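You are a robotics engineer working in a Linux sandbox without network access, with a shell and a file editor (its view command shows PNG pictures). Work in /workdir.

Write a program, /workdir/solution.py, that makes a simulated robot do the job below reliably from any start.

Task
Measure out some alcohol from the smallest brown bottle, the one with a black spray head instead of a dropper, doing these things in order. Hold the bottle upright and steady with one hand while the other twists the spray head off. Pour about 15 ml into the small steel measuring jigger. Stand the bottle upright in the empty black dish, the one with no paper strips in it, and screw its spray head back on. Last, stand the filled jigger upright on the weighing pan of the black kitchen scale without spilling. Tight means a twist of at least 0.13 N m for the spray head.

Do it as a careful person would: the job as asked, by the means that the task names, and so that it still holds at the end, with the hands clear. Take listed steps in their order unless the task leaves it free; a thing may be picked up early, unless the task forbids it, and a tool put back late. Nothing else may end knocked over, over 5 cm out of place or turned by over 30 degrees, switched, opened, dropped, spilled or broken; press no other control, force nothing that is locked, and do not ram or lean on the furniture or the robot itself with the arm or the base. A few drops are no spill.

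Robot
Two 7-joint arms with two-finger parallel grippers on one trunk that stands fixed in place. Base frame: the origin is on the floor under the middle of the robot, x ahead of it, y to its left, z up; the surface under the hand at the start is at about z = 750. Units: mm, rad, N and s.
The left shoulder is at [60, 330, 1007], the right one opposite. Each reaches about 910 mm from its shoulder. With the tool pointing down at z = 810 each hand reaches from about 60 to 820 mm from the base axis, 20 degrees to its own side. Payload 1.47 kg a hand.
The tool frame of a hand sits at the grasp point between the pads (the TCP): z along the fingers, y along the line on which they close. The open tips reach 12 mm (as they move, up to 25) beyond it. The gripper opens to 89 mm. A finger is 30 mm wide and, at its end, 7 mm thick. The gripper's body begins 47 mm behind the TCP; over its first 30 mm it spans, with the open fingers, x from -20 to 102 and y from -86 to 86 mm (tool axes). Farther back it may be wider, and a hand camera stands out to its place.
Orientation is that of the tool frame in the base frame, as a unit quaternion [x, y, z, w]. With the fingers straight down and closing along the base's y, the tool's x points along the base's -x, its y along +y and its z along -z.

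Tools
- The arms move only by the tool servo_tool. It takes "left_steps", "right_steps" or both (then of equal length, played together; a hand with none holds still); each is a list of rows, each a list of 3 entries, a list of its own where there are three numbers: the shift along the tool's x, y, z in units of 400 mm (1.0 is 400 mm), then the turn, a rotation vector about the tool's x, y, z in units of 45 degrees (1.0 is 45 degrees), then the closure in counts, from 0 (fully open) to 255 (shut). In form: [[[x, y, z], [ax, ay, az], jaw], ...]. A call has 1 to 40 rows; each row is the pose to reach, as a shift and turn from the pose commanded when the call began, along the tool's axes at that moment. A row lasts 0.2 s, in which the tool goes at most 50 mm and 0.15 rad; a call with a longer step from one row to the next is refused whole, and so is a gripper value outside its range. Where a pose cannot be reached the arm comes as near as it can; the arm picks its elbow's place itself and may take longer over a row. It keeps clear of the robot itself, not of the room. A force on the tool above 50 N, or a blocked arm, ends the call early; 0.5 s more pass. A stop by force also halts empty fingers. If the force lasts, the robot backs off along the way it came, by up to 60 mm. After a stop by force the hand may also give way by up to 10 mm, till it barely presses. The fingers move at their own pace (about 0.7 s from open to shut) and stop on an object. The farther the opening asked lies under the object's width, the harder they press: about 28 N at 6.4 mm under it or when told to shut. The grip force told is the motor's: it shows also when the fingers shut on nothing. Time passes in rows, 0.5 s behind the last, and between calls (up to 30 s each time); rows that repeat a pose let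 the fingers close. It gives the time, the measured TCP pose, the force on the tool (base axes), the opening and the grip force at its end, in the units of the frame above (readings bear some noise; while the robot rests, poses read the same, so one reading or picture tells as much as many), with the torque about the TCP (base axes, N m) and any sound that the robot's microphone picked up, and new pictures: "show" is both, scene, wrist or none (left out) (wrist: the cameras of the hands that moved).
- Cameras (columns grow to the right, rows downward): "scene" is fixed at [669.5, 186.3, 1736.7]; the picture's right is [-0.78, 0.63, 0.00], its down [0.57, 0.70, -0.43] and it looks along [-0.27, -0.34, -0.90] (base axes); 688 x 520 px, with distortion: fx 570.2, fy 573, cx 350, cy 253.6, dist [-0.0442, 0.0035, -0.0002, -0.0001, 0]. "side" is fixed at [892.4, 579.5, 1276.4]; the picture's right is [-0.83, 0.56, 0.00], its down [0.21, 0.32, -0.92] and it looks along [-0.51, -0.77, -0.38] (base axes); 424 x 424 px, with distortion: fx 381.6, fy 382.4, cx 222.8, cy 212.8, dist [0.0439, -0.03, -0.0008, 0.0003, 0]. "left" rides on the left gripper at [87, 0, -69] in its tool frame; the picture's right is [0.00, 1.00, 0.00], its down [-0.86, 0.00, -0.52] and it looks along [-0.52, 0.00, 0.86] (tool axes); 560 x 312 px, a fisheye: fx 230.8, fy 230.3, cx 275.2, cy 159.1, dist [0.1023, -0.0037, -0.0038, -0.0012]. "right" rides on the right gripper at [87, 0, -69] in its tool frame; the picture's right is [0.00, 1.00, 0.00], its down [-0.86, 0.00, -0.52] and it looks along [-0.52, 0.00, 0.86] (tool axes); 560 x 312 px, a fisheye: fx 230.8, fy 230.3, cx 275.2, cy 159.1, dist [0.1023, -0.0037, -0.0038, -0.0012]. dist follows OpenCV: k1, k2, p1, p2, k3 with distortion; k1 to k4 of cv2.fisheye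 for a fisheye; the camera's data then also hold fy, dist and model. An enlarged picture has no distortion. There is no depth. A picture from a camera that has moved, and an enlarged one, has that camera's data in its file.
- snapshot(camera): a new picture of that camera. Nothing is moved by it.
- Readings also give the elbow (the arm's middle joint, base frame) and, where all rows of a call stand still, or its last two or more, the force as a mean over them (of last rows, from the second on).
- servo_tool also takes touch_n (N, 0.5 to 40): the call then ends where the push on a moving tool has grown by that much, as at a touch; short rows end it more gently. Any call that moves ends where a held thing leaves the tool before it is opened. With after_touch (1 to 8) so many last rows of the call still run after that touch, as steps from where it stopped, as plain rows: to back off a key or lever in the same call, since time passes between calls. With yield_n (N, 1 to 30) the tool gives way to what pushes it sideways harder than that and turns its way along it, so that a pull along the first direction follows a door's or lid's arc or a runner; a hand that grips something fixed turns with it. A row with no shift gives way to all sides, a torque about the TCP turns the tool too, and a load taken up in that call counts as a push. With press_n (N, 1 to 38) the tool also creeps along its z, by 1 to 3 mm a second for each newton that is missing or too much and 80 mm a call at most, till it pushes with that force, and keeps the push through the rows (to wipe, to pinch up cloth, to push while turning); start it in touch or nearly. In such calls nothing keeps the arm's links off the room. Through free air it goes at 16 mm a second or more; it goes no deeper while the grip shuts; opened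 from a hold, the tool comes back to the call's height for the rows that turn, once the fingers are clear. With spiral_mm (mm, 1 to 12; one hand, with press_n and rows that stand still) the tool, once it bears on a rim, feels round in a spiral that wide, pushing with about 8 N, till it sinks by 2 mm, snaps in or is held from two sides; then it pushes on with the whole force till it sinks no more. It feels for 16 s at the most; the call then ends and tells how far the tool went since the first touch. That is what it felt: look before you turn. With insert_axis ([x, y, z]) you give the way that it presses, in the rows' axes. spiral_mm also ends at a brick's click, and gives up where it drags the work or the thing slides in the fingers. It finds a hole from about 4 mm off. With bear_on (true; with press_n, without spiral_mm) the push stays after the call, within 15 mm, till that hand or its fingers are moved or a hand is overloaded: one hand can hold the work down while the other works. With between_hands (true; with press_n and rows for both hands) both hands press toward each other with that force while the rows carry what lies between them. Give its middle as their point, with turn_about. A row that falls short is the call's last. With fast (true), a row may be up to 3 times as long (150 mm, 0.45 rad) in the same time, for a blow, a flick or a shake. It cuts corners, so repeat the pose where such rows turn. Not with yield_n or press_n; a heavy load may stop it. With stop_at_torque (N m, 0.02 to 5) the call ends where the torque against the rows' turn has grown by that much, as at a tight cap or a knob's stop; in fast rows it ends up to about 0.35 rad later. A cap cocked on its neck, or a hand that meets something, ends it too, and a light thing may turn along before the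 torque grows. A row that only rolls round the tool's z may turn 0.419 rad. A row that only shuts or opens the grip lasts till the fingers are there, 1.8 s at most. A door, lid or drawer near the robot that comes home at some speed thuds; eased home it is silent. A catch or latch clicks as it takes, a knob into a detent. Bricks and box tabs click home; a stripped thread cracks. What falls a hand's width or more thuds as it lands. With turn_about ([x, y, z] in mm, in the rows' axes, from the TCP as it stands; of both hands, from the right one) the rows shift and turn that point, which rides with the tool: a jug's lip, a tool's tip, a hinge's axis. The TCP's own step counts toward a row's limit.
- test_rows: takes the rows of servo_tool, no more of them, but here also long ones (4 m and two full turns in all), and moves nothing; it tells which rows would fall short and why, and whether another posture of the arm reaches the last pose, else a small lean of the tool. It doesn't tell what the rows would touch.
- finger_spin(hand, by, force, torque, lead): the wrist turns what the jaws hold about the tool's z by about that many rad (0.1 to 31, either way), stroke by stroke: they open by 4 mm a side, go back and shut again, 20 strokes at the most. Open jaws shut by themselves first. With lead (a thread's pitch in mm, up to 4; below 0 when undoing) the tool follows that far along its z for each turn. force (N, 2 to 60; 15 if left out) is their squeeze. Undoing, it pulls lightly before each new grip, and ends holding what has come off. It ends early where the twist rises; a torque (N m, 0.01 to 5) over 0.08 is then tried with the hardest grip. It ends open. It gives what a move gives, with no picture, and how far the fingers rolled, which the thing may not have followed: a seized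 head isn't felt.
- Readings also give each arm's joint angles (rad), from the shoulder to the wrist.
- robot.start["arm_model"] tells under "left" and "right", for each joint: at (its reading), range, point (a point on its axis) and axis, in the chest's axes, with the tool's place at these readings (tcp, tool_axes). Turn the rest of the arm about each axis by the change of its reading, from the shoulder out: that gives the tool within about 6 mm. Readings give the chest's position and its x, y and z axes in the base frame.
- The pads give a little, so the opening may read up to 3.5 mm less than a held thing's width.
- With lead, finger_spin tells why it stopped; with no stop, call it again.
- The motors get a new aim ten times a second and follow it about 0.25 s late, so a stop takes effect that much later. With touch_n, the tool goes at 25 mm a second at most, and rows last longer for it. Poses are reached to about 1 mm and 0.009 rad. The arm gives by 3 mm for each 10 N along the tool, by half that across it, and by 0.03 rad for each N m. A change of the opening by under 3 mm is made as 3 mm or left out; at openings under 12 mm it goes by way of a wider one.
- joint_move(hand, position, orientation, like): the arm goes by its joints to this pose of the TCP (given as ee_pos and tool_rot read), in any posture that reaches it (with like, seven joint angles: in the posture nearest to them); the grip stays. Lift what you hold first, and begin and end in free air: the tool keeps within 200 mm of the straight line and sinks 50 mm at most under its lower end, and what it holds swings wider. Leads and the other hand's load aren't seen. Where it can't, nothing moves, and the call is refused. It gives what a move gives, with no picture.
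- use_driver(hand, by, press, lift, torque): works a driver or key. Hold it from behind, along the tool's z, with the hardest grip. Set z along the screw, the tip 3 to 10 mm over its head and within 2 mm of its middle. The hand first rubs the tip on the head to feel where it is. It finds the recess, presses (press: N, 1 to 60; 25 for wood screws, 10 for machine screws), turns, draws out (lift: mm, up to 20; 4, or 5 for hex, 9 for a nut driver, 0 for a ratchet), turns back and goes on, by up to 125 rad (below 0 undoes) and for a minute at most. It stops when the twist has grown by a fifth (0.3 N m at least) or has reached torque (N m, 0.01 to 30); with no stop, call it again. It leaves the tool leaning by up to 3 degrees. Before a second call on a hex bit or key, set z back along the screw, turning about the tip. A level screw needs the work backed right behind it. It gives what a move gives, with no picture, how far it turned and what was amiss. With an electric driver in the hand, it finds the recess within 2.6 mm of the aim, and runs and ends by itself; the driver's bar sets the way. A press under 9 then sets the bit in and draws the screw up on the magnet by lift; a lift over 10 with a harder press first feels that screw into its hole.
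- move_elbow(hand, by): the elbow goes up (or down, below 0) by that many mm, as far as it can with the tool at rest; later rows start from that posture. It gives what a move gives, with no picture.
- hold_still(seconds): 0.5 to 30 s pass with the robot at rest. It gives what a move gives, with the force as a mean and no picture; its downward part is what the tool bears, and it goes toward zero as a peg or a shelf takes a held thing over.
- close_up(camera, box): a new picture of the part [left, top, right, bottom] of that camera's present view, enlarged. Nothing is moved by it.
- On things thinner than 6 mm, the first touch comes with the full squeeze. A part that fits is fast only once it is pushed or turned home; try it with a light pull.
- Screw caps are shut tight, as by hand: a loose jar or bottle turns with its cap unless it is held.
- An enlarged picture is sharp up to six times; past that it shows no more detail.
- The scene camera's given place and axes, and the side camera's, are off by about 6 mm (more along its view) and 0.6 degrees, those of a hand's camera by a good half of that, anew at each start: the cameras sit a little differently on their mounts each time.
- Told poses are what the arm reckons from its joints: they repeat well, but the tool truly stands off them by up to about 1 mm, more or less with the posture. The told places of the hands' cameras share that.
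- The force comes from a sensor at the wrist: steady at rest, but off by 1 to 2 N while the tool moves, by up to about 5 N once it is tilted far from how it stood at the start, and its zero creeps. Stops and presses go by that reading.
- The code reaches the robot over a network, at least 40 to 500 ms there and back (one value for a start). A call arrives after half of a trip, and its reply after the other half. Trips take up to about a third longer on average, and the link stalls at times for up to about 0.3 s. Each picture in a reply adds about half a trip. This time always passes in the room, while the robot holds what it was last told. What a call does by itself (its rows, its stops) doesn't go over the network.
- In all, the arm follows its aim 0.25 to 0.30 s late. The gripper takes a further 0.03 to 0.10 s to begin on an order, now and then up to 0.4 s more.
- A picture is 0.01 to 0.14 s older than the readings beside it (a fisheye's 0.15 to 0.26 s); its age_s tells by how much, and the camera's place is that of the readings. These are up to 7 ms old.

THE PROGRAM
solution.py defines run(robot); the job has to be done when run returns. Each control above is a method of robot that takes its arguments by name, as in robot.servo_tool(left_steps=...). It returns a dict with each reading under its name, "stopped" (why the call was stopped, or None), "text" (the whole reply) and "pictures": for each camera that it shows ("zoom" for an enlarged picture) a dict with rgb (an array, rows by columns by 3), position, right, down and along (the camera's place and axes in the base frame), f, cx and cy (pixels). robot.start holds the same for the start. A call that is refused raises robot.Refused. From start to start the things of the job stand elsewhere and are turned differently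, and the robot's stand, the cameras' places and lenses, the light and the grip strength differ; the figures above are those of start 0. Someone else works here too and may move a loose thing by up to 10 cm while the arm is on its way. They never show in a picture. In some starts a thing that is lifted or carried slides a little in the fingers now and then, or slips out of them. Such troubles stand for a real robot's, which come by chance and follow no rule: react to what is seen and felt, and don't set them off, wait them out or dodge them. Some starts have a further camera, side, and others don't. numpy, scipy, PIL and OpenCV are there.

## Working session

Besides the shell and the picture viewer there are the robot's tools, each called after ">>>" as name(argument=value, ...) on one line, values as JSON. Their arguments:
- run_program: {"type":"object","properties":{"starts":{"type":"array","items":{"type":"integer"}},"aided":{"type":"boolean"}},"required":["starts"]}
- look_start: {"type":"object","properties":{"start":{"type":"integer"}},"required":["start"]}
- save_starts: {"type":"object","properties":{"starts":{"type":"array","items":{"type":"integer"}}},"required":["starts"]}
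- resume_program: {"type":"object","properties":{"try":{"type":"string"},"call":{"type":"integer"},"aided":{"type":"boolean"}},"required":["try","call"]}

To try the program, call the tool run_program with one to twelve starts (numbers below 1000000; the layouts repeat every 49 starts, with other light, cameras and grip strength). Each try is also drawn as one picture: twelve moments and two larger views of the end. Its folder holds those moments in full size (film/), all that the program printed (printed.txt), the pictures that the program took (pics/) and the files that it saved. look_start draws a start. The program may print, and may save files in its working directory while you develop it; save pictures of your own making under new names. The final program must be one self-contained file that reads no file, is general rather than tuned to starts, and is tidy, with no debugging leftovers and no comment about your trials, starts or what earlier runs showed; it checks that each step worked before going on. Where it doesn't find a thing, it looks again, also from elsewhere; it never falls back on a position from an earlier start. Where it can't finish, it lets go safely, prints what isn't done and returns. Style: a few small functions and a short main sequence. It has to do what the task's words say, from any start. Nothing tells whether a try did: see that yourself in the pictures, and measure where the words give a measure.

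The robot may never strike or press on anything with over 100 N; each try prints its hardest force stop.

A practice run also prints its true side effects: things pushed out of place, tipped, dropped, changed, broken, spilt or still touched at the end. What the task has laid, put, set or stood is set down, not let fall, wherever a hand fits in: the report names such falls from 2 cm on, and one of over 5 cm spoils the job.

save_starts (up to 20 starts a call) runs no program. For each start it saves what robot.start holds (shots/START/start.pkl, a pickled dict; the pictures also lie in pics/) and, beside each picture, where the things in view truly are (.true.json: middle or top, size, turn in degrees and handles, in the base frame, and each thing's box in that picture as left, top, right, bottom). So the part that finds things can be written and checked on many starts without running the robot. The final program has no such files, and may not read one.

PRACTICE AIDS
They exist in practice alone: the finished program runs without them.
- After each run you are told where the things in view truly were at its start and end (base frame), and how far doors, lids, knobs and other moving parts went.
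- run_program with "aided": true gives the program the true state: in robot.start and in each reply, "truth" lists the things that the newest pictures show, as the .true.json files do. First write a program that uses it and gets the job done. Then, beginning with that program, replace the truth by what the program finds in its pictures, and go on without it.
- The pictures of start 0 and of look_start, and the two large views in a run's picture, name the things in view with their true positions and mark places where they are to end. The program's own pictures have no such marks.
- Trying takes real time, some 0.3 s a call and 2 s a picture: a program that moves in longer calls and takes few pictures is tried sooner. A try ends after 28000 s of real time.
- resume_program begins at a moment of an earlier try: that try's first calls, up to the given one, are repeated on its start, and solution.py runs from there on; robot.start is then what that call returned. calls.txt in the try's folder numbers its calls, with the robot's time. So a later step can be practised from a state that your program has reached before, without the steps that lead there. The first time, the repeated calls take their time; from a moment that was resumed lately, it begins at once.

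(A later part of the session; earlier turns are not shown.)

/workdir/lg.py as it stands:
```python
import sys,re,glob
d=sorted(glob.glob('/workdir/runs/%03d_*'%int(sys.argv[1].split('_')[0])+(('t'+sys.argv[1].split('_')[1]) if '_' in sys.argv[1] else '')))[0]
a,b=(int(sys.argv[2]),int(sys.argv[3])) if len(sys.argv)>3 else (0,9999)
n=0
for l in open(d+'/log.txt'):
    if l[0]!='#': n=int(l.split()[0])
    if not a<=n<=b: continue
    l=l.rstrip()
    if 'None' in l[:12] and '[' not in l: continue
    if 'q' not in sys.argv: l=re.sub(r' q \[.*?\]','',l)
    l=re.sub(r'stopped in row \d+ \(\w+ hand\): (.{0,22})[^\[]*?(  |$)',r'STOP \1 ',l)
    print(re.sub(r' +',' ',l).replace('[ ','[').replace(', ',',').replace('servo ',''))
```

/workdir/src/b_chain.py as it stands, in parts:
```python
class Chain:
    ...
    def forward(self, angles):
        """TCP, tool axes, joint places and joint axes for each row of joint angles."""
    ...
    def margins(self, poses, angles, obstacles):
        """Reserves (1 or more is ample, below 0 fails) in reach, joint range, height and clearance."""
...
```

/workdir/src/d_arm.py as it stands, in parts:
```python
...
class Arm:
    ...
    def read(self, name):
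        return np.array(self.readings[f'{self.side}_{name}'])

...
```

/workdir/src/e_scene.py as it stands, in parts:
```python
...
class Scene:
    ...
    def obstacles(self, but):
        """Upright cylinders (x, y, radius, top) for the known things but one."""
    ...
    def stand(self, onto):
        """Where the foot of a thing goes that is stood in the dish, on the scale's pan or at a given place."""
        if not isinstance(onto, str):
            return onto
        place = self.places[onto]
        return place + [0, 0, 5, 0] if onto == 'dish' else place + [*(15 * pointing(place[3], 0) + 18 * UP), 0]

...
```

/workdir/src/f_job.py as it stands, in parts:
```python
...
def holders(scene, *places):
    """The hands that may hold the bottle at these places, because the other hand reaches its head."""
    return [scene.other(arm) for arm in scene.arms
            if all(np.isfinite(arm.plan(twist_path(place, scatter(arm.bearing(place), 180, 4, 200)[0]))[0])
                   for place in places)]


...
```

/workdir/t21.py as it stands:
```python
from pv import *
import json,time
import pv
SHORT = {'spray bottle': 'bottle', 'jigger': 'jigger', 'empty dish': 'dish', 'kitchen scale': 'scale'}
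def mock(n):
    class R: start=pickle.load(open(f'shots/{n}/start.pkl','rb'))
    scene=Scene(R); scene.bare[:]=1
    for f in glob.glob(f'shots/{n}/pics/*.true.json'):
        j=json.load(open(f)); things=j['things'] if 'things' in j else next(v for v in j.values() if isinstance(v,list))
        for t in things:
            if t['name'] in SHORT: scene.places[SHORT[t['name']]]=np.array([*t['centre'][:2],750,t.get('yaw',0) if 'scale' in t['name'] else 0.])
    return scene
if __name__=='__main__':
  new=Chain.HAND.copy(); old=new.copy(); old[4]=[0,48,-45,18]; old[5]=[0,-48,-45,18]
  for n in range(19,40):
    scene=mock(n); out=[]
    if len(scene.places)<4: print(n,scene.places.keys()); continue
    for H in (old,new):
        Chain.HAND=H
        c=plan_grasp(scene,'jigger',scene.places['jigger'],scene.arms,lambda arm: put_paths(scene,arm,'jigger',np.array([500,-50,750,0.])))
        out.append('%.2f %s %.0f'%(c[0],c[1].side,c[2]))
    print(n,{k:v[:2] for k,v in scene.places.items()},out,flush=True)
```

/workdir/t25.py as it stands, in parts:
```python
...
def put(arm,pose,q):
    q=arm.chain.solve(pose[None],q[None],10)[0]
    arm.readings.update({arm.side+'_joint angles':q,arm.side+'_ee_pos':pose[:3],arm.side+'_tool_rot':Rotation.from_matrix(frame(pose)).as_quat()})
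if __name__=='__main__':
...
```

>>> run_program(starts=[50,52,85,54,56,57,58,59,60,62,63,64], aided=true)

```text
start 50: the program ran to its end; ended at 372 s after 201 calls; force stops 0; side effects: none; picture: runs/055_start50/film.png
truly, at the start (base frame, mm): spray bottle middle [775.0, -144.0, 790.0], turned -50.0 degrees; jigger middle [773.0, 97.0, 793.0], turned -90.0 degrees; empty dish middle [465.0, -346.0, 765.0], turned -38.0 degrees; kitchen scale pan top [438.0, 130.0, 768.0], turned -90.0 degrees; kitchen scale tare button middle [334.0, 75.0, 769.0], slid to -0.0 (shut 0.0, open 2.0); kitchen scale middle [420.0, 130.0, 759.0], turned -90.0 degrees
truly, at the end (base frame, mm): spray bottle middle [463.0, -347.0, 795.0], turned -65.0 degrees; jigger middle [435.0, 126.0, 811.0], turned -112.0 degrees; empty dish middle [465.0, -346.0, 765.0], turned -38.0 degrees; kitchen scale pan top [438.0, 130.0, 768.0], turned -90.0 degrees; spray button middle [463.0, -347.0, 859.0], slid to -0.0 (shut 0.0, open 4.0); spray head middle [463.0, -347.0, 806.0], turned -1.0 degrees; ink pad middle [610.0, 675.0, 758.0], turned -90.0 degrees; used glove middle [641.0, 398.0, 764.0]; rubber stamp middle [545.0, 785.0, 789.0], turned -90.0 degrees; metal sheet middle [679.0, -488.0, 751.0], turned -93.0 degrees
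truly, parts that move: kitchen scale tare button slides from 0 (shut) to 2 (open) mm: -0 at the start, -0 to -0 on the way, -0 at the end; spray button slides from 0 (shut) to 4 (open) mm: -0 at the start, -0 to -0 on the way, -0 at the end

start 52: the program ran to its end; ended at 406 s after 198 calls; force stops 0; side effects: none; picture: runs/055_start52/film.png
truly, at the start (base frame, mm): spray bottle middle [775.0, -94.0, 790.0], turned -50.0 degrees; jigger middle [851.0, -11.0, 793.0], turned -1.0 degrees; empty dish middle [390.0, -209.0, 765.0], turned -6.0 degrees; kitchen scale pan top [438.0, 180.0, 768.0], turned -90.0 degrees; kitchen scale tare button middle [334.0, 125.0, 769.0], slid to -0.0 (shut 0.0, open 2.0); kitchen scale middle [420.0, 180.0, 759.0], turned -90.0 degrees; spray button middle [775.0, -94.0, 854.0], slid to -0.0 (shut 0.0, open 4.0); spray head middle [775.0, -94.0, 801.0], turned -50.0 degrees
truly, at the end (base frame, mm): spray bottle middle [389.0, -209.0, 795.0], turned -114.0 degrees; jigger middle [433.0, 179.0, 811.0], turned -57.0 degrees; empty dish middle [390.0, -209.0, 765.0], turned -6.0 degrees; kitchen scale pan top [438.0, 180.0, 768.0], turned -90.0 degrees; spray button middle [389.0, -209.0, 859.0], slid to -0.0 (shut 0.0, open 4.0); spray head middle [389.0, -209.0, 806.0], turned -53.0 degrees; used glove middle [641.0, 448.0, 764.0]; ink pad middle [610.0, 725.0, 758.0], turned -90.0 degrees; scent menu middle [670.0, 447.0, 751.0], turned -88.0 degrees
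truly, parts that move: kitchen scale tare button slides from 0 (shut) to 2 (open) mm: -0 at the start, -0 to -0 on the way, -0 at the end; spray button slides from 0 (shut) to 4 (open) mm: -0 at the start, -0 to -0 on the way, -0 at the end

start 85: the program ran to its end; ended at 391 s after 207 calls; force stops 0; side effects: none; picture: runs/055_start85/film.png
truly, at the start (base frame, mm): spray bottle middle [725.0, -144.0, 790.0], turned -50.0 degrees; jigger middle [723.0, 97.0, 793.0], turned -90.0 degrees; empty dish middle [317.0, -275.0, 765.0], turned 64.0 degrees; kitchen scale pan top [388.0, 130.0, 768.0], turned -90.0 degrees; kitchen scale middle [370.0, 130.0, 759.0], turned -90.0 degrees; kitchen scale tare button middle [284.0, 75.0, 769.0], slid to -0.0 (shut 0.0, open 2.0)
truly, at the end (base frame, mm): spray bottle middle [318.0, -275.0, 795.0], turned -133.0 degrees; jigger middle [384.0, 129.0, 811.0], turned -117.0 degrees; empty dish middle [317.0, -275.0, 765.0], turned 64.0 degrees; kitchen scale pan top [388.0, 130.0, 768.0], turned -90.0 degrees; spray button middle [318.0, -275.0, 859.0], slid to -0.0 (shut 0.0, open 4.0); spray head middle [318.0, -275.0, 806.0], turned -73.0 degrees; ink pad middle [560.0, 675.0, 758.0], turned -90.0 degrees; used glove middle [591.0, 398.0, 764.0]; metal sheet middle [629.0, -488.0, 751.0], turned -93.0 degrees; rubber stamp middle [495.0, 785.0, 789.0], turned -90.0 degrees; scent menu middle [620.0, 397.0, 751.0], turned -88.0 degrees; candle jar middle [689.0, -401.0, 798.0], turned -20.0 degrees
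truly, parts that move: kitchen scale tare button slides from 0 (shut) to 2 (open) mm: -0 at the start, -0 to -0 on the way, -0 at the end; spray button slides from 0 (shut) to 4 (open) mm: -0 at the start, -0 to -0 on the way, -0 at the end

start 54: the program ran to its end; ended at 155 s after 72 calls; force stops 0; side effects: none; picture: runs/055_start54/film.png
truly, at the start (base frame, mm): spray bottle middle [725.0, -194.0, 790.0], turned -50.0 degrees; jigger middle [707.0, 58.0, 793.0], turned -25.0 degrees; empty dish middle [315.0, -119.0, 765.0], turned 42.0 degrees; kitchen scale pan top [388.0, 80.0, 768.0], turned -90.0 degrees; kitchen scale middle [370.0, 80.0, 759.0], turned -90.0 degrees; kitchen scale tare button middle [284.0, 25.0, 769.0], slid to -0.0 (shut 0.0, open 2.0); record card middle [598.0, 64.0, 751.0], turned -88.0 degrees
truly, at the end (base frame, mm): spray bottle middle [520.0, -219.0, 790.0], turned -10.0 degrees; jigger middle [541.0, -87.0, 793.0], turned 25.0 degrees; empty dish middle [315.0, -119.0, 765.0], turned 42.0 degrees; kitchen scale pan top [388.0, 80.0, 768.0], turned -90.0 degrees; ink pad middle [560.0, 625.0, 758.0], turned -90.0 degrees; rubber stamp middle [495.0, 735.0, 789.0], turned -90.0 degrees; spray button middle [520.0, -219.0, 854.0], slid to -0.0 (shut 0.0, open 4.0); metal sheet middle [629.0, -538.0, 751.0], turned -93.0 degrees; used glove middle [591.0, 348.0, 764.0]; spray head middle [520.0, -219.0, 801.0], turned -10.0 degrees; candle jar middle [689.0, -451.0, 798.0], turned -20.0 degrees; dial middle [520.0, 825.0, 798.0], turned to 0.0 degrees (shut 0.0, open 355.0); scent menu middle [620.0, 347.0, 751.0], turned -88.0 degrees
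truly, parts that move: kitchen scale tare button slides from 0 (shut) to 2 (open) mm: -0 at the start, -0 to -0 on the way, -0 at the end; spray button slides from 0 (shut) to 4 (open) mm: -0 at the start, -0 to -0 on the way, -0 at the end; dial turns from 0 (shut) to 355 (open) degrees: 0 at the start, 0 to 0 on the way, 0 at the end
Not done: twisting the spray head off; pouring and standing the bottle in the dish; screwing the spray head on; standing 15 ml on the scale (the left hand could not go where it should).

start 56: the program ran to its end; ended at 510 s after 219 calls; force stops 0; side effects: none; picture: runs/055_start56/film.png
truly, at the start (base frame, mm): spray bottle middle [725.0, -94.0, 790.0], turned -50.0 degrees; jigger middle [746.0, -11.0, 793.0], turned 56.0 degrees; empty dish middle [406.0, -218.0, 765.0], turned -76.0 degrees; kitchen scale pan top [388.0, 180.0, 768.0], turned -90.0 degrees; kitchen scale tare button middle [284.0, 125.0, 769.0], slid to -0.0 (shut 0.0, open 2.0); kitchen scale middle [370.0, 180.0, 759.0], turned -90.0 degrees; spray button middle [725.0, -94.0, 854.0], slid to -0.0 (shut 0.0, open 4.0); candle jar middle [689.0, -351.0, 798.0], turned -20.0 degrees; spray head middle [725.0, -94.0, 801.0], turned -50.0 degrees
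truly, at the end (base frame, mm): spray bottle middle [405.0, -220.0, 795.0], turned -104.0 degrees; jigger middle [384.0, 179.0, 811.0], turned 62.0 degrees; empty dish middle [406.0, -218.0, 765.0], turned -76.0 degrees; kitchen scale pan top [388.0, 180.0, 768.0], turned -90.0 degrees; spray button middle [405.0, -220.0, 859.0], slid to -0.0 (shut 0.0, open 4.0); used glove middle [591.0, 448.0, 764.0]; spray head middle [405.0, -220.0, 806.0], turned -38.0 degrees; scent menu middle [620.0, 447.0, 751.0], turned -88.0 degrees; ink pad middle [560.0, 725.0, 758.0], turned -90.0 degrees; metal sheet middle [629.0, -438.0, 751.0], turned -93.0 degrees; metal sheet middle [633.0, 374.0, 750.0], turned -89.0 degrees; paper straw middle [611.0, 329.0, 756.0], turned 177.0 degrees
truly, parts that move: kitchen scale tare button slides from 0 (shut) to 2 (open) mm: -0 at the start, -0 to -0 on the way, -0 at the end; spray button slides from 0 (shut) to 4 (open) mm: -0 at the start, -0 to -0 on the way, -0 at the end

start 57: the program ran to its end; ended at 411 s after 200 calls; force stops 0; side effects: none; picture: runs/055_start57/film.png
truly, at the start (base frame, mm): spray bottle middle [725.0, -144.0, 790.0], turned -50.0 degrees; jigger middle [780.0, -57.0, 793.0], turned 102.0 degrees; empty dish middle [331.0, -86.0, 765.0], turned -23.0 degrees; kitchen scale pan top [388.0, 130.0, 768.0], turned -90.0 degrees; kitchen scale middle [370.0, 130.0, 759.0], turned -90.0 degrees; kitchen scale tare button middle [284.0, 75.0, 769.0], slid to -0.0 (shut 0.0, open 2.0); spray button middle [725.0, -144.0, 854.0], slid to -0.0 (shut 0.0, open 4.0); record card middle [598.0, 114.0, 751.0], turned -88.0 degrees
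truly, at the end (base frame, mm): spray bottle middle [332.0, -88.0, 795.0], turned -68.0 degrees; jigger middle [386.0, 131.0, 811.0], turned 155.0 degrees; empty dish middle [331.0, -86.0, 765.0], turned -23.0 degrees; kitchen scale pan top [388.0, 130.0, 768.0], turned -90.0 degrees; ink pad middle [560.0, 675.0, 758.0], turned -90.0 degrees; used glove middle [591.0, 398.0, 764.0]; metal sheet middle [629.0, -488.0, 751.0], turned -93.0 degrees; rubber stamp middle [495.0, 785.0, 789.0], turned -90.0 degrees; scent menu middle [620.0, 397.0, 751.0], turned -88.0 degrees; candle jar middle [689.0, -401.0, 798.0], turned -20.0 degrees
truly, parts that move: kitchen scale tare button slides from 0 (shut) to 2 (open) mm: -0 at the start, -0 to -0 on the way, -0 at the end; spray button slides from 0 (shut) to 4 (open) mm: -0 at the start, -0 to -0 on the way, -0 at the end

start 58: the program ran to its end; ended at 412 s after 208 calls; force stops 0; side effects: none; picture: runs/055_start58/film.png
truly, at the start (base frame, mm): spray bottle middle [725.0, -144.0, 790.0], turned -50.0 degrees; jigger middle [706.0, 121.0, 793.0], turned 142.0 degrees; empty dish middle [321.0, -231.0, 765.0], turned 114.0 degrees; kitchen scale pan top [388.0, 130.0, 768.0], turned -90.0 degrees; kitchen scale middle [370.0, 130.0, 759.0], turned -90.0 degrees; kitchen scale tare button middle [284.0, 75.0, 769.0], slid to -0.0 (shut 0.0, open 2.0); record card middle [598.0, 114.0, 751.0], turned -88.0 degrees; spray button middle [725.0, -144.0, 854.0], slid to -0.0 (shut 0.0, open 4.0); spray head middle [725.0, -144.0, 801.0], turned -50.0 degrees; paper straw middle [611.0, 279.0, 756.0], turned 177.0 degrees; instruction card middle [635.0, 263.0, 752.0], turned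 -90.0 degrees; scent menu middle [640.0, 270.0, 751.0], turned -91.0 degrees; candle jar middle [689.0, -401.0, 798.0], turned -20.0 degrees
truly, at the end (base frame, mm): spray bottle middle [317.0, -231.0, 795.0], turned -75.0 degrees; jigger middle [385.0, 129.0, 811.0], turned 106.0 degrees; empty dish middle [321.0, -231.0, 765.0], turned 114.0 degrees; kitchen scale pan top [388.0, 130.0, 768.0], turned -90.0 degrees; spray button middle [317.0, -231.0, 859.0], slid to -0.0 (shut 0.0, open 4.0); spray head middle [317.0, -231.0, 806.0], turned -28.0 degrees; ink pad middle [560.0, 675.0, 758.0], turned -90.0 degrees; used glove middle [591.0, 398.0, 764.0]; metal sheet middle [629.0, -488.0, 751.0], turned -93.0 degrees; rubber stamp middle [495.0, 785.0, 789.0], turned -90.0 degrees; scent menu middle [620.0, 397.0, 751.0], turned -88.0 degrees; candle jar middle [689.0, -401.0, 798.0], turned -20.0 degrees
truly, parts that move: kitchen scale tare button slides from 0 (shut) to 2 (open) mm: -0 at the start, -0 to -0 on the way, -0 at the end; spray button slides from 0 (shut) to 4 (open) mm: -0 at the start, -0 to -0 on the way, -0 at the end

start 59: the program ran to its end; ended at 424 s after 228 calls; force stops 0; side effects: none; picture: runs/055_start59/film.png
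truly, at the start (base frame, mm): spray bottle middle [725.0, -144.0, 790.0], turned -50.0 degrees; jigger middle [723.0, 97.0, 793.0], turned -90.0 degrees; empty dish middle [448.0, -125.0, 765.0], turned -39.0 degrees; kitchen scale pan top [388.0, 130.0, 768.0], turned -90.0 degrees; kitchen scale middle [370.0, 130.0, 759.0], turned -90.0 degrees; kitchen scale tare button middle [284.0, 75.0, 769.0], slid to -0.0 (shut 0.0, open 2.0)
truly, at the end (base frame, mm): spray bottle middle [448.0, -127.0, 795.0], turned -61.0 degrees; jigger middle [386.0, 126.0, 811.0], turned -110.0 degrees; empty dish middle [448.0, -125.0, 765.0], turned -39.0 degrees; kitchen scale pan top [388.0, 130.0, 768.0], turned -90.0 degrees; ink pad middle [560.0, 675.0, 758.0], turned -90.0 degrees; used glove middle [591.0, 398.0, 764.0]; metal sheet middle [629.0, -488.0, 751.0], turned -93.0 degrees; rubber stamp middle [495.0, 785.0, 789.0], turned -90.0 degrees; scent menu middle [620.0, 397.0, 751.0], turned -88.0 degrees; candle jar middle [689.0, -401.0, 798.0], turned -20.0 degrees
truly, parts that move: kitchen scale tare button slides from 0 (shut) to 2 (open) mm: -0 at the start, -0 to -0 on the way, -0 at the end; spray button slides from 0 (shut) to 4 (open) mm: -0 at the start, -0 to -0 on the way, -0 at the end

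start 60: the program ran to its end; ended at 444 s after 196 calls; force stops 0; side effects: none; picture: runs/055_start60/film.png
truly, at the start (base frame, mm): spray bottle middle [725.0, -94.0, 790.0], turned -50.0 degrees; jigger middle [723.0, 147.0, 793.0], turned -90.0 degrees; empty dish middle [279.0, -245.0, 765.0], turned 168.0 degrees; kitchen scale pan top [388.0, 180.0, 768.0], turned -90.0 degrees; kitchen scale middle [370.0, 180.0, 759.0], turned -90.0 degrees; kitchen scale tare button middle [284.0, 125.0, 769.0], slid to -0.0 (shut 0.0, open 2.0); record card middle [598.0, 164.0, 751.0], turned -88.0 degrees; spray button middle [725.0, -94.0, 854.0], slid to -0.0 (shut 0.0, open 4.0); paper straw middle [611.0, 329.0, 756.0], turned 177.0 degrees
truly, at the end (base frame, mm): spray bottle middle [279.0, -248.0, 795.0], turned -105.0 degrees; jigger middle [501.0, -51.0, 793.0], turned -129.0 degrees; empty dish middle [279.0, -245.0, 765.0], turned 168.0 degrees; kitchen scale pan top [388.0, 180.0, 768.0], turned -90.0 degrees; used glove middle [591.0, 448.0, 764.0]; scent menu middle [620.0, 447.0, 751.0], turned -88.0 degrees; ink pad middle [560.0, 725.0, 758.0], turned -90.0 degrees; metal sheet middle [629.0, -438.0, 751.0], turned -93.0 degrees; metal sheet middle [633.0, 374.0, 750.0], turned -89.0 degrees; paper straw middle [611.0, 329.0, 756.0], turned 177.0 degrees
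truly, parts that move: kitchen scale tare button slides from 0 (shut) to 2 (open) mm: -0 at the start, -0 to -0 on the way, -0 at the end; spray button slides from 0 (shut) to 4 (open) mm: -0 at the start, -0 to -0 on the way, -0 at the end
Not done: screwing the spray head on; standing 15 ml on the scale (cannot find the head again).

start 62: the program ran to its end; ended at 379 s after 209 calls; force stops 0; side effects: none; picture: runs/055_start62/film.png
truly, at the start (base frame, mm): spray bottle middle [725.0, -144.0, 790.0], turned -50.0 degrees; jigger middle [720.0, 130.0, 793.0], turned -117.0 degrees; empty dish middle [318.0, -256.0, 765.0], turned -110.0 degrees; kitchen scale pan top [388.0, 130.0, 768.0], turned -90.0 degrees; kitchen scale middle [370.0, 130.0, 759.0], turned -90.0 degrees; kitchen scale tare button middle [284.0, 75.0, 769.0], slid to -0.0 (shut 0.0, open 2.0); spray button middle [725.0, -144.0, 854.0], slid to -0.0 (shut 0.0, open 4.0); spray head middle [725.0, -144.0, 801.0], turned -50.0 degrees; candle jar middle [689.0, -401.0, 798.0], turned -20.0 degrees
truly, at the end (base frame, mm): spray bottle middle [319.0, -257.0, 795.0], turned -57.0 degrees; jigger middle [387.0, 127.0, 811.0], turned -97.0 degrees; empty dish middle [318.0, -256.0, 765.0], turned -110.0 degrees; kitchen scale pan top [388.0, 130.0, 768.0], turned -90.0 degrees; spray button middle [319.0, -257.0, 859.0], slid to -0.0 (shut 0.0, open 4.0); spray head middle [319.0, -257.0, 806.0], turned 2.0 degrees; ink pad middle [560.0, 675.0, 758.0], turned -90.0 degrees; used glove middle [591.0, 398.0, 764.0]; metal sheet middle [629.0, -488.0, 751.0], turned -93.0 degrees; rubber stamp middle [495.0, 785.0, 789.0], turned -90.0 degrees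; scent menu middle [620.0, 397.0, 751.0], turned -88.0 degrees; candle jar middle [689.0, -401.0, 798.0], turned -20.0 degrees
truly, parts that move: kitchen scale tare button slides from 0 (shut) to 2 (open) mm: -0 at the start, -0 to -0 on the way, -0 at the end; spray button slides from 0 (shut) to 4 (open) mm: -0 at the start, -0 to -0 on the way, -0 at the end

start 63: the program ran to its end; ended at 426 s after 207 calls; force stops 0; side effects: none; picture: runs/055_start63/film.png
truly, at the start (base frame, mm): spray bottle middle [725.0, -94.0, 790.0], turned -50.0 degrees; jigger middle [721.0, 164.0, 793.0], turned 90.0 degrees; empty dish middle [297.0, 16.0, 765.0], turned 1.0 degrees; kitchen scale pan top [388.0, 180.0, 768.0], turned -90.0 degrees; kitchen scale middle [370.0, 180.0, 759.0], turned -90.0 degrees; kitchen scale tare button middle [284.0, 125.0, 769.0], slid to -0.0 (shut 0.0, open 2.0); record card middle [598.0, 164.0, 751.0], turned -88.0 degrees; paper straw middle [611.0, 329.0, 756.0], turned 177.0 degrees; instruction card middle [635.0, 313.0, 752.0], turned -90.0 degrees; scent menu middle [640.0, 320.0, 751.0], turned -91.0 degrees; metal sheet middle [633.0, 374.0, 750.0], turned -89.0 degrees; used glove middle [591.0, 448.0, 764.0]; scent menu middle [620.0, 447.0, 751.0], turned -88.0 degrees
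truly, at the end (base frame, mm): spray bottle middle [299.0, 15.0, 795.0], turned 53.0 degrees; jigger middle [386.0, 179.0, 811.0], turned 129.0 degrees; empty dish middle [297.0, 16.0, 765.0], turned 1.0 degrees; kitchen scale pan top [388.0, 180.0, 768.0], turned -90.0 degrees; used glove middle [591.0, 448.0, 764.0]; scent menu middle [620.0, 447.0, 751.0], turned -88.0 degrees; metal sheet middle [629.0, -438.0, 751.0], turned -93.0 degrees; ink pad middle [560.0, 725.0, 758.0], turned -90.0 degrees; metal sheet middle [633.0, 374.0, 750.0], turned -89.0 degrees; paper straw middle [611.0, 329.0, 756.0], turned 177.0 degrees
truly, parts that move: kitchen scale tare button slides from 0 (shut) to 2 (open) mm: -0 at the start, -0 to -0 on the way, -0 at the end; spray button slides from 0 (shut) to 4 (open) mm: -0 at the start, -0 to -0 on the way, -0 at the end

start 64: the program ran to its end; ended at 379 s after 199 calls; force stops 0; side effects: none; picture: runs/055_start64/film.png
truly, at the start (base frame, mm): spray bottle middle [725.0, -144.0, 790.0], turned -50.0 degrees; jigger middle [720.0, 125.0, 793.0], turned 35.0 degrees; empty dish middle [375.0, -123.0, 765.0], turned -123.0 degrees; kitchen scale pan top [388.0, 130.0, 768.0], turned -90.0 degrees; kitchen scale middle [370.0, 130.0, 759.0], turned -90.0 degrees; kitchen scale tare button middle [284.0, 75.0, 769.0], slid to -0.0 (shut 0.0, open 2.0); record card middle [598.0, 114.0, 751.0], turned -88.0 degrees
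truly, at the end (base frame, mm): spray bottle middle [378.0, -123.0, 795.0], turned -46.0 degrees; jigger middle [384.0, 132.0, 811.0], turned 65.0 degrees; empty dish middle [375.0, -123.0, 765.0], turned -123.0 degrees; kitchen scale pan top [388.0, 130.0, 768.0], turned -90.0 degrees; ink pad middle [560.0, 675.0, 758.0], turned -90.0 degrees; used glove middle [591.0, 398.0, 764.0]; metal sheet middle [629.0, -488.0, 751.0], turned -93.0 degrees; rubber stamp middle [495.0, 785.0, 789.0], turned -90.0 degrees; scent menu middle [620.0, 397.0, 751.0], turned -88.0 degrees; candle jar middle [689.0, -401.0, 798.0], turned -20.0 degrees
truly, parts that move: kitchen scale tare button slides from 0 (shut) to 2 (open) mm: -0 at the start, -0 to -0 on the way, -0 at the end; spray button slides from 0 (shut) to 4 (open) mm: -0 at the start, -0 to -0 on the way, -0 at the end
```

```bash
cd /workdir; python ev.py 55; python lg.py 55_54 24 80 q | cut -c1-260
```

```text
50 | slid(0.91,-1.7) final 15.29 | pour 79 [10.0, 11.7, 13.4, 14.9] turned 361.81
52 | slid(0.87,0.7) final 13.81 | pour 78 [9.7, 10.3, 12.4, 13.8] turned 362.24
54 | 24:LOSS 31:search jigger 31:search fallen jigger FAILED the left hand could not go where it should | pour  [] turned 
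56 | slid(0.86,-20.7) slid(0.88,-0.7) final 14.54 | pour 78 [10.0, 11.0, 13.1, 14.5] turned 362.48
57 | slid(0.90,-0.7) final 16.06 | pour 79 [10.3, 12.0, 14.2, 15.7] turned 363.14
58 | slid(0.87,0.0) final 14.92 | pour 79 [11.0, 11.7, 13.8, 14.2] turned 361.90
59 | slid(0.92,-2.3) final 15.29 | pour 80 [9.0, 11.7, 12.7, 14.9] turned 365.01
60 | slid(0.86,-1.0) 140:LOSS 140:heard 160:search fallen head 165:search fallen head 169:search fallen head 176:search fallen head 178:search fallen head 185:search fallen head 189:search fallen head FAILED cannot find the head again | pour 77 [10.3, 12.0, 13.1, 14.9] turned 
62 | slid(0.88,0.0) final 14.54 | pour 78 [9.3, 10.3, 13.1, 14.2] turned 361.00
63 | slid(0.92,0.0) final 14.54 | pour 78 [9.3, 11.3, 12.7, 14.5] turned 362.38
64 | slid(0.88,-0.3) final 14.92 | pour 79 [9.3, 11.0, 13.1, 14.5] turned 364.73
85 | slid(0.87,0.6) final 14.17 | pour 78 [10.0, 11.7, 12.7, 14.5] turned 362.06
24 49.1 r [538.1 -94. 833.5 74.5 30.4] F [1.5 0.8 -0.9] Tz 0.16 w 0.0 q [-0.3 0.4 0.5 2.2 1.6 0.7 -2.5] STOP the held thing left th jigger[551,-61,748,20,4]
25 50.7 r [538. -93.9 833.7 74.6 30.3] F [1.6 0.9 -1.1] Tz 0.17 w 60.1 q [-0.3 0.4 0.5 2.2 1.6 0.7 -2.5] jigger[541,-81,750,0,26]
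26 54.0 r [537.9 -94. 1009.7 74.6 30.4] F [1.5 0.3 -1. ] Tz 0.18 w 60.1 q [-0.3 -0. 0.5 2.2 1.3 0.9 -2. ]
27 55.6 r [537.9 -94.3 1009.5 74.5 30.4] F [1.5 0.4 -1.1] Tz 0.18 w 88.9 q [-0.3 -0. 0.5 2.2 1.3 0.9 -2. ]
28 58.0 r joint [478.7 -199.6 980. 30.9 69. ] F [1.3 -0.1 0.1] Tz 0.02 w 88.9 q [-0.5 -0.5 0.7 2.4 0.6 0.8 -0.7]
30 59.8 r joint [488.8 -72. 979.6 44.2 69.1] F [0.8 0.1 -0.3] Tz 0.03 w 88.9 q [-0.5 -0.2 1. 2.3 0.4 0.7 -0.6]
# rough jigger (0.75 [541.9 -82.3 0. ]) (0.39 [701.9 -178.3 0. ]) | true [541,-81,750,0,26] v13
# rough fallen jigger (0.55 [471.9 61.7 -96. ]) (0.45 [543.9 43.7 90. ]) (0.44 [615.9 25.7 -174. ]) (0.43 [531.9 -58.3 -72. ]) | true [541,-81,750,0,26] v14
# fine jigger 0.82 [539.8 -83.4 750. 0. ] | true [541,-81,750,0,26] v15
# plan jigger [539.8 -83.4 750. 0. ] ((0.73 left -3.69) (0.34 right 74.71)) | true [541,-81,750,0,26]
33 71.2 r joint [525.3 -138.3 1008.8 74.6 30. ] F [1.7 0.6 -1.3] Tz 0.18 w 88.9 q [-0.3 -0.1 0.3 2.3 1.3 1.1 -2. ]
# fine jigger 0.89 [540.5 -83.4 750. 0. ] | true [541,-81,750,0,26] v16
35 73.3 r [517.9 -162.2 863.2 74.8 30. ] F [1.8 0.8 -1. ] Tz 0.2 w 88.9 q [-0.3 0.2 0.3 2.4 1.4 0.9 -2.5]
# fine jigger 0.93 [539.8 -83. 750. 0. ] | true [541,-81,750,0,26] v17
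37 75.3 r [517.6 -162.2 863.1 74.8 30. ] F [2. 0.8 -1. ] Tz 0.23 w 60.1 q [-0.3 0.2 0.3 2.4 1.4 0.9 -2.5]
38 77.4 r [538.3 -87.2 788.9 74.8 30. ] F [1.8 0.6 -0.9] Tz 0.21 w 60.1 q [-0.1 0.5 0.4 2.2 1.7 0.8 -2.6]
39 79.0 r [538.4 -87.1 788.9 74.7 30. ] F [1.8 0.7 -0.9] Tz 0.22 w 30.4 q [-0.1 0.5 0.4 2.2 1.7 0.8 -2.6] jigger[540,-81,750,0,26]
40 83.5 r [538.8 -87.2 928.5 74.7 30.1] F [1.5 0.5 -2. ] Tz 0.18 w 30.4 q [-0.1 0.1 0.4 2.3 1.5 0.8 -2.2] jigger[540,-81,890,0,26]
# bring jigger 0.09 [538.8 -94.2 928.5 73.9 30. ] 74.71 | true [540,-81,890,0,26]
41 85.3 r [539.1 -94.5 929.2 74.1 30.1] F [1.3 0.6 -1.1] Tz 0.14 w 30.4 q [-0.2 0.1 0.4 2.3 1.5 0.8 -2.2] jigger[541,-88,890,0,25]
42 86.5 r [538.1 -93.9 927.6 74.1 30.1] F [1.8 0.7 -1.2] Tz 0.2 w 30.4 q [-0.2 0.1 0.4 2.3 1.5 0.8 -2.2] jigger[540,-88,889,0,25]
43 88.8 r [539.4 -93.9 833.5 73.5 30.1] F [1.5 0.5 -1.6] Tz 0.17 w 30.4 q [-0.1 0.4 0.3 2.3 1.6 0.8 -2.5] jigger[541,-88,795,0,25]
44 94.6 r [539.6 -93.7 788.9 74. 29.6] F [1.5 0.9 -0.8] Tz 0.17 w 30.4 q [-0.1 0.5 0.3 2.2 1.7 0.8 -2.6] STOP the force on the tool jigger[541,-87,750,0,25]
45 96.2 r [538.7 -93.2 788.9 74. 29.6] F [1.4 0.5 -1.2] Tz 0.17 w 60.1 q [-0.1 0.5 0.3 2.2 1.7 0.8 -2.6]
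46 98.3 r [517. -169.6 863.9 73.8 30.2] F [1.7 0.6 -1. ] Tz 0.19 w 60.1 q [-0.3 0.2 0.3 2.4 1.4 0.9 -2.5]
47 99.6 r [517. -169.4 863.8 73.9 30.2] F [1.7 0.6 -1.1] Tz 0.19 w 88.9 q [-0.3 0.2 0.3 2.4 1.4 0.9 -2.5]
# fine jigger 0.93 [541.4 -89.6 750. 0. ] | true [541,-87,750,0,25] v18
49 101.8 r [524.5 -144.1 1008.7 73.9 30.2] F [1.5 0.7 -0.9] Tz 0.17 w 88.9 q [-0.2 -0.1 0.3 2.3 1.3 1. -2. ]
# plan bottle [460. -190. 750. 0.] ((2.28 right 72.76) (2.19 left 3.06)) | true [725,-194,750,0,-50]
# plan bottle [520. -220. 750. 0.] ((1.91 left 5.63)) | true [725,-194,750,0,-50]
# plan bottle [670. -70. 750. 0.] ((1.99 left -74.62)) | true [725,-194,750,0,-50]
# plan bottle [590. -210. 750. 0.] ((1.91 left 10.18)) | true [725,-194,750,0,-50]
# plan bottle [460. -250. 750. 0.] ((2.02 left -97.00)) | true [725,-194,750,0,-50]
# plan bottle [660. -130. 750. 0.] ((1.91 left -79.07)) | true [725,-194,750,0,-50]
# plan bottle [722.8 -197.2 750. 0. ] ((0.86 left -1.44) (0.63 right 47.44)) | true [725,-194,750,0,-50]
50 109.4 r joint [678.7 -245.9 997.8 47.5 14.9] F [2.2 -0.3 -1.4] Tz 0.27 w 88.9 q [-0.3 0.2 0.2 2.1 1.8 0.9 -2.3]
# fine bottle 0.41 [724. -195.6 750. 0. ] | true [725,-194,750,0,-50] v19
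52 111.5 r [658.3 -267.2 844.5 47.6 14.8] F [2.2 0. -1. ] Tz 0.26 w 88.9 q [-0.3 0.5 0.1 2.1 1.9 1. -2.7]
# fine bottle 0.50 [724.8 -195.6 750. 0. ] | true [725,-194,750,0,-50] v20
54 113.4 r [658.4 -267.5 845.7 47.6 15.2] F [2.2 -0.3 -0.7] Tz 0.27 w 62.0 q [-0.3 0.5 0.1 2.1 1.9 1. -2.7]
55 115.6 r [720. -201.2 791.1 47.2 14.8] F [2.2 -0.3 -0.8] Tz 0.28 w 62.0 q [-0.2 0.8 0.2 1.8 2. 0.9 -2.7]
56 117.1 r [719.9 -201.4 791.3 47.1 14.8] F [2.5 -0.6 -0.9] Tz 0.28 w 36.7 q [-0.2 0.8 0.2 1.8 2. 0.9 -2.7] bottle[726,-195,750,0,-50] head[726,-195,760,0,-50]
57 121.7 r [720.2 -200.3 931.8 47.3 14.7] F [2.5 -0.4 -1.8] Tz 0.31 w 36.7 q [-0.2 0.5 0.2 1.9 1.9 0.8 -2.5] bottle[726,-194,890,0,-50] head[726,-194,901,0,-50]
# bring bottle 0.34 [519.7 -227.7 932.1 87.8 15. ] 47.26 | true [726,-194,890,0,-50]
58 125.0 r [519.9 -228.8 932.2 87.9 15.2] F [1.3 1. -2.7] Tz 0.18 w 36.7 q [-0.4 0.3 0.1 2.1 1.2 1.5 -2.5] bottle[520,-220,890,0,-9] head[520,-220,901,0,-9]
59 126.2 r [519.6 -226.9 932.1 87.9 15.2] F [1.5 0.8 -2.3] Tz 0.22 w 36.7 q [-0.4 0.3 0.1 2.1 1.2 1.5 -2.5] bottle[520,-218,890,0,-9] head[520,-218,901,0,-9]
60 128.5 r [519.6 -227.2 837.7 87.4 14.8] F [1.8 0.8 -2.5] Tz 0.27 w 36.7 q [-0.4 0.6 0.1 2.1 1.2 1.4 -2.6] bottle[520,-218,796,0,-10] head[520,-218,807,0,-10]
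61 134.4 r [519.7 -227.7 791.6 87.8 14.8] F [1.5 0.9 -0.8] Tz 0.24 w 36.7 q [-0.4 0.7 0.1 2. 1.2 1.4 -2.7] STOP the force on the tool bottle[520,-219,750,0,-10] head[520,-219,760,0,-10]
62 135.9 r [519.7 -227.7 791.6 87.8 14.8] F [1.5 1. -1.2] Tz 0.22 w 62.0 q [-0.4 0.7 0.1 2. 1.2 1.4 -2.7]
63 138.1 r [516.3 -314.9 845.4 88.1 15.1] F [1.3 0.9 -1.4] Tz 0.2 w 62.0 q [-0.5 0.6 0.1 2. 1.1 1.5 -2.6]
64 139.6 r [516.3 -314.7 845.3 88.1 15.1] F [1.2 0.8 -1.2] Tz 0.18 w 88.9 q [-0.5 0.6 0.1 2. 1.1 1.5 -2.6]
# fine bottle 0.64 [520. -221.2 750. 0. ] | true [520,-219,750,0,-10] v21
66 141.7 r [517.6 -285.7 998. 87.6 14.8] F [1.5 0.8 -1.7] Tz 0.22 w 88.9 q [-0.5 0.2 0.1 2. 1.1 1.7 -2.4]
# plan bottle [520. -221.2 750. 0. ] ((1.91 left 5.57)) | true [520,-219,750,0,-10]
67 144.2 r joint [400.1 -520.3 1100. 39.9 65. ] F [1.3 -0.3 -0.4] Tz 0.06 w 88.9 q [-0.9 -0.4 0.1 2.1 0.5 1.4 -1.6]
68 148.8 l joint [454.5 -228. 997.1 5.7 14.8] F [0.6 -0.4 0.3] Tz 0.04 w 88.9 q [0.7 0.8 0.8 1.5 -1.9 1.6 2.1]
# fine bottle 0.40 [520. -218.4 750. 0. ] | true [520,-219,750,0,-10] v22
70 150.2 l [448.8 -228. 966.2 5.8 14.7] F [0.7 -0.4 0.4] Tz 0.06 w 88.9 q [0.7 0.8 0.8 1.6 -1.9 1.6 2.1] left hand out of reach,approached as far as the arm can
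# FAILED the left hand could not go where it should
71 154.9 l joint [399.6 520.4 1099.7 -40.1 64.9] F [0.3 -0.1 -0.5] Tz -0.02 w 88.9 q [0.2 -0.6 -0.7 2.1 0. 1.3 -1.2]
```

```bash
cd /workdir && grep -n "left the tool" -B6 -A14 runs/055_start60/log.txt | cut -c1-250 | head -60; grep "rough\|fine" runs/055_start60/log.txt | tail -40 | cut -c1-200
```

```text
205-136 269.2 l servo [ 284.7 -238.6  800.  -119.3   14.7] F [ 0.1 -0.2  0.5] Tz -0.03 w 54.3 q [ 1.   0.7 -0.1  1.9  1.8  1.2 -2.6]   bottle[280, -248, 755, 0, -105]
206-137 270.4 l servo [ 284.3 -237.5  797.1 -119.2   15.4] F [-0.1 -0.2  0.4] Tz -0.01 w 54.3 q [ 1.   0.7 -0.1  1.9  1.8  1.2 -2.6]  
207-138 272.1 l servo [ 284.4 -237.4  797.2 -119.2   15.4] F [-0.2 -0.1  0.4] Tz -0.03 w 35.9 q [ 1.   0.7 -0.1  1.9  1.8  1.2 -2.6]   bottle[279, -248, 755, 0, -105]
208-139 None l close 
209-# neck bottle 0.87 [ 279.1 -246.7  755.     0. ] [ 280.8 -244.8  755.     0. ] | true [279, -248, 755, 0, -105] v41
210-# refused joint_move [ 339.6 -383.4 1049. ] [ 1.6  0.4 -2.1  2.  -2.8 -1.4 -1.7] it found no way there; nothing moved
211:140 276.9 r joint [ 633.6 -549.9 1125.3  146.   151.3] F [ 0.2 -0.9 -1.1] Tz 0.09 w 0.0 q [ 0.9 -0.1 -1.4  2.1 -1.4 -0.1 -1.4] stopped (right hand): the held thing left the tool; the commanded pose heard stopped (right hand)  head[786, -626, 747,
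212-141 279.5 r joint [ 339.5 -382.8 1049.4 -119.2   90.2] F [ 0.   0.2 -0.8] Tz -0.01 w 0.0 q [ 1.6  0.4 -2.1  2.  -2.8 -1.4 -1.7]  
213-142 281.9 r servo [ 279.1 -247.9  997.  -119.3   90.1] F [-0.2  0.  -0.4] Tz -0.01 w 0.0 q [ 2.   0.8 -2.2  2.3 -2.5 -1.4 -1.6]  
214-143 283.6 r servo [ 279.4 -247.8  997.1 -119.3   89.7] F [-0.2  0.  -0.3] Tz -0.01 w 40.0 q [ 2.   0.8 -2.2  2.3 -2.5 -1.4 -1.6]  
215-144 286.2 r servo [ 279.8 -246.3  888.5  -84.5   90.2] F [-0.1  0.1 -0.2] Tz -0.01 w 40.0 q [ 2.1  0.6 -2.1  2.5 -2.5 -1.  -2.1]  
216-145 289.3 r servo [ 278.6 -246.7  850.7  -84.6   90. ] F [ 0.   0.1 -0.2] Tz -0.01 w 40.0 q [ 2.   0.5 -1.9  2.6 -2.5 -0.9 -2.1]  
217-146 291.0 r servo [ 278.6 -246.8  850.7  -84.1   90. ] F [-0.1 -0.1 -0.3] Tz 0.08 w 17.9 q [ 2.   0.5 -1.9  2.6 -2.5 -0.9 -2.1]  
218-147 292.4 r servo [ 278.6 -246.8  850.7  -84.1   90. ] F [ 0.   0.1 -0.3] Tz -0.01 w 45.2 q [ 2.   0.5 -1.9  2.6 -2.5 -0.9 -2.1]  
219-148 294.3 r servo [ 279.3 -246.1  997.8  -84.2   89.8] F [-0.2  0.  -0.4] Tz -0.01 w 45.2 q [ 2.1  0.7 -2.3  2.3 -2.6 -1.3 -2.1]  
220-149 295.9 r servo [ 279.3 -246.1  997.7  -84.2   89.8] F [-0.2  0.1 -0.3] Tz -0.01 w 88.9 q [ 2.1  0.7 -2.3  2.3 -2.6 -1.3 -2.1]  
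221-150 301.1 r joint [ 400.6 -520.1 1100.2   39.9   64.9] F [-0.1 -0.1 -1.8] Tz -0.01 w 88.9 q [ 1.9 -0.2 -2.6  1.5 -2.8 -1.4  1.7]  
222-151 302.6 l servo [ 284.4 -237.4  797.2 -119.2   15.4] F [ 0.3 -0.2  0.3] Tz -0.06 w 62.4 q [ 1.   0.7 -0.1  1.9  1.8  1.2 -2.6]  
223-152 304.6 l servo [ 325.  -164.2  849.9 -119.5   14.9] F [ 0.1 -0.3  0.2] Tz -0.04 w 62.4 q [ 0.9  0.6 -0.2  2.1  1.7  1.4 -2.6]  
224-153 306.2 l servo [ 325.1 -164.3  849.8 -119.5   14.8] F [ 0.1 -0.3  0.2] Tz -0.04 w 88.9 q [ 0.9  0.6 -0.2  2.1  1.7  1.4 -2.6]  
225-154 None l close 
# rough scale (0.68 [372. 180.   0.]) (0.48 [ 756. -396.  -72.]) (0.41 [ 228. -324.   72.]) (0.36 [ 732. -288.  -72.]) (0.36 [240. 252. -36.]) (0.33 [ 228. -228.   36.]) | true [370, 180, 750, 0, -90]
# fine scale 0.49 [372. 180. 750.   0.] | true [370, 180, 750, 0, -90] v3
# rough dish (0.90 [ 282. -240.    0.]) (0.62 [ 702. -354.    0.]) (0.36 [714. 180.   0.]) (0.32 [444. 150.   0.]) (0.31 [318. 210.   0.]) (0.31 [438. 216.   0.]) | true [279, -245, 750, 0, 168] v4
# fine dish 0.86 [ 279. -243.  750.    0.] | true [279, -245, 750, 0, 168] v5
# rough bottle (0.72 [728. -92.   0.]) (0.47 [ 984. -364.    0.]) (0.45 [ 920. -384.    0.]) (0.43 [ 704. -328.    0.]) (0.41 [720. 152.   0.]) (0.40 [836. 304.   0.]) | true [725, -94, 750, 0, -50] v
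# fine bottle 0.69 [726.  -91.2 750.    0. ] | true [725, -94, 750, 0, -50] v8
# rough jigger (0.73 [724. 152.   0.]) (0.50 [720. -92.   0.]) (0.48 [836. 308.   0.]) (0.43 [996. 144.   0.]) (0.42 [ 704. -368.    0.]) (0.39 [ 924. -392.    0.]) | true [723, 147, 750, 0, -90] v9
# fine jigger 0.93 [721.5 148.5 750.    0. ] | true [723, 147, 750, 0, -90] v10
# fine jigger 0.77 [721.9 149.2 750.    0. ] | true [723, 147, 750, 0, -90] v11
# fine jigger 0.86 [721.6 148.6 750.    0. ] | true [723, 147, 750, 0, -90] v12
# fine jigger 0.89 [500.7 -48.2 750.    0. ] | true [500, -50, 750, 0, -129] v13
# fine bottle 0.56 [727.2 -92.4 750.    0. ] | true [725, -94, 750, 0, -50] v14
# fine bottle 0.76 [726.8 -92.4 750.    0. ] | true [725, -94, 750, 0, -50] v15
# fine bottle 0.79 [ 418.  -146.8  750.     0. ] | true [416, -147, 750, 0, -68] v16
# fine bottle 0.55 [ 418.  -145.2  750.     0. ] | true [416, -147, 750, 0, -68] v17
# fine bottle 0.79 [ 416.8 -146.   750.     0. ] | true [416, -147, 750, 0, -68] v18
# fine jigger 0.92 [501.4 -48.2 750.    0. ] | true [500, -50, 750, 0, -129] v19
# fine jigger 0.77 [501.1 -48.6 750.    0. ] | true [500, -50, 750, 0, -129] v21
# fine dish 0.82 [ 280.8 -244.8  750.     0. ] | true [279, -245, 750, 0, 168] v40
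# fine bottle 0.20 [ 311.6 -236.4  755.     0. ] | true [279, -248, 755, 0, -105] v42
# rough fallen head (0.82 [ 235.6 -263.4  100. ]) (0.56 [ 315.6 -215.4  132. ]) (0.52 [ 191.6 -219.4   84. ]) (0.51 [ 287.6 -251.4  176. ]) (0.45 [ 291.6 -295.4  168. ]) | true [786, -626, 747, 96, -1
# fine fallen head 0.30 [ 190.4 -217.4  750.    78.4] | true [786, -626, 747, 96, -152] v44
# rough fallen head | true [786, -626, 747, 96, -152] v45
# rough fallen head (0.69 [ 231.6 -257.4   88. ]) (0.65 [ 191.6 -281.4  -80. ]) (0.53 [ 319.6 -233.4 -104. ]) (0.53 [ 187.6 -105.4  -80. ]) (0.53 [ 187.6 -197.4   80. ]) | true [786, -626, 747, 96, -1
# fine fallen head 0.29 [ 181.6 -281.   750.    82. ] | true [786, -626, 747, 96, -152] v47
# fine fallen head 0.29 [180.8 -73.8 750.   79.6] | true [786, -626, 747, 96, -152] v48
# fine fallen head 0.31 [ 181.6 -217.4  750.    81.2] | true [786, -626, 747, 96, -152] v49
# rough fallen head | true [786, -626, 747, 96, -152] v50
# rough fallen head (0.60 [ 245.6 -283.4  -16. ]) (0.60 [ 185.6 -323.4  -80. ]) (0.60 [ 185.6 -371.4   80. ]) (0.59 [ 325.6 -223.4  108. ]) (0.59 [ 293.6 -295.4  168. ]) (0.55 [ 185.6 -419.4 -104. ]) 
# fine fallen head 0.35 [ 188.4 -299.4  750.   -83.2] | true [786, -626, 747, 96, -152] v52
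# fine fallen head 0.37 [ 188.4 -397.   750.    82. ] | true [786, -626, 747, 96, -152] v53
# fine fallen head 0.38 [ 188.4 -399.4  750.  -277.2] | true [786, -626, 747, 96, -152] v54
# rough fallen head | true [786, -626, 747, 96, -152] v55
# rough fallen head (0.66 [183.6 -51.4 -80. ]) (0.64 [183.6  56.6  84. ]) (0.64 [ 183.6 -151.4  -84. ]) (0.57 [ 319.6 -247.4 -112. ]) (0.52 [495.6 -39.4 -44. ]) (0.49 [ 267.6 -207.4 -152. ]) | true [7
# fine fallen head 0.25 [184.4 -68.6 750.  -79.2] | true [786, -626, 747, 96, -152] v57
# fine fallen head 0.29 [185.2  83.4 750.   81.6] | true [786, -626, 747, 96, -152] v58
# fine fallen head 0.26 [ 185.6 -164.6  750.   -80.8] | true [786, -626, 747, 96, -152] v59
```

```bash
cd /workdir && sed -n 68,72p runs/055_start54/calls.txt | cut -c1-400; cat > t33.py <<'EOF'
from t25 import *
s=mock(5); s.places['jigger']=np.array([541,-89.6,750,0.]); s.places['bottle']=np.array([520,-221,750,0.])
L,R=s.arms
for pose,q in (([454.5,-228,997.1,5.7,14.8],[0.7,0.8,0.8,1.5,-1.9,1.6,2.1]),([448.8,-228,966.2,5.8,14.7],[0.7,0.8,0.8,1.6,-1.9,1.6,2.1])):
    put(L,np.array(pose),np.array(q)); q=L.read('joint angles')
    print(L.chain.margins(np.array([pose]),q[None],s.obstacles('bottle')), np.round(q,2)); print(L.chain.forward(q[None])[2][0])
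print(holders(s,s.stand('dish')) and [a.side for a in holders(s,s.stand('dish'))], s.places)
EOF
python t33.py
```

```text
68 148.8 s joint_move
69 149.0 s close_up
70 150.2 s servo_tool
71 154.9 s joint_move
72 155.2 s close_up
[[ 2.    2.35  4.18  4.68  3.92 12.37  1.87]] [ 0.71  0.77  0.82  1.55 -1.86  1.63  2.07]
[[  60.1   330.2  1006.9 ]
 [  60.1   330.2  1006.9 ]
 [ 214.69  198.66 1218.17]
 [ 209.34  152.58 1193.45]
 [ 219.73 -184.51 1095.6 ]
 [ 219.73 -184.51 1095.6 ]
 [ 310.37 -242.39 1035.33]]
[[ 2.    2.21  4.13  4.21  3.79 10.89  1.69]] [ 0.72  0.81  0.81  1.56 -1.88  1.64  2.13]
[[  60.1   330.2  1006.9 ]
 [  60.1   330.2  1006.9 ]
 [ 218.91  189.87 1209.19]
 [ 212.62  144.79 1182.92]
 [ 214.91 -186.96 1067.79]
 [ 214.91 -186.96 1067.79]
 [ 304.63 -242.65 1004.17]]
['right', 'left'] {'bottle': array([ 520., -221.,  750.,    0.]), 'jigger': array([541. , -89.6, 750. ,   0. ]), 'dish': array([ 315., -119.,  750.,    0.]), 'scale': array([370.,  80., 750., -90.])}
```

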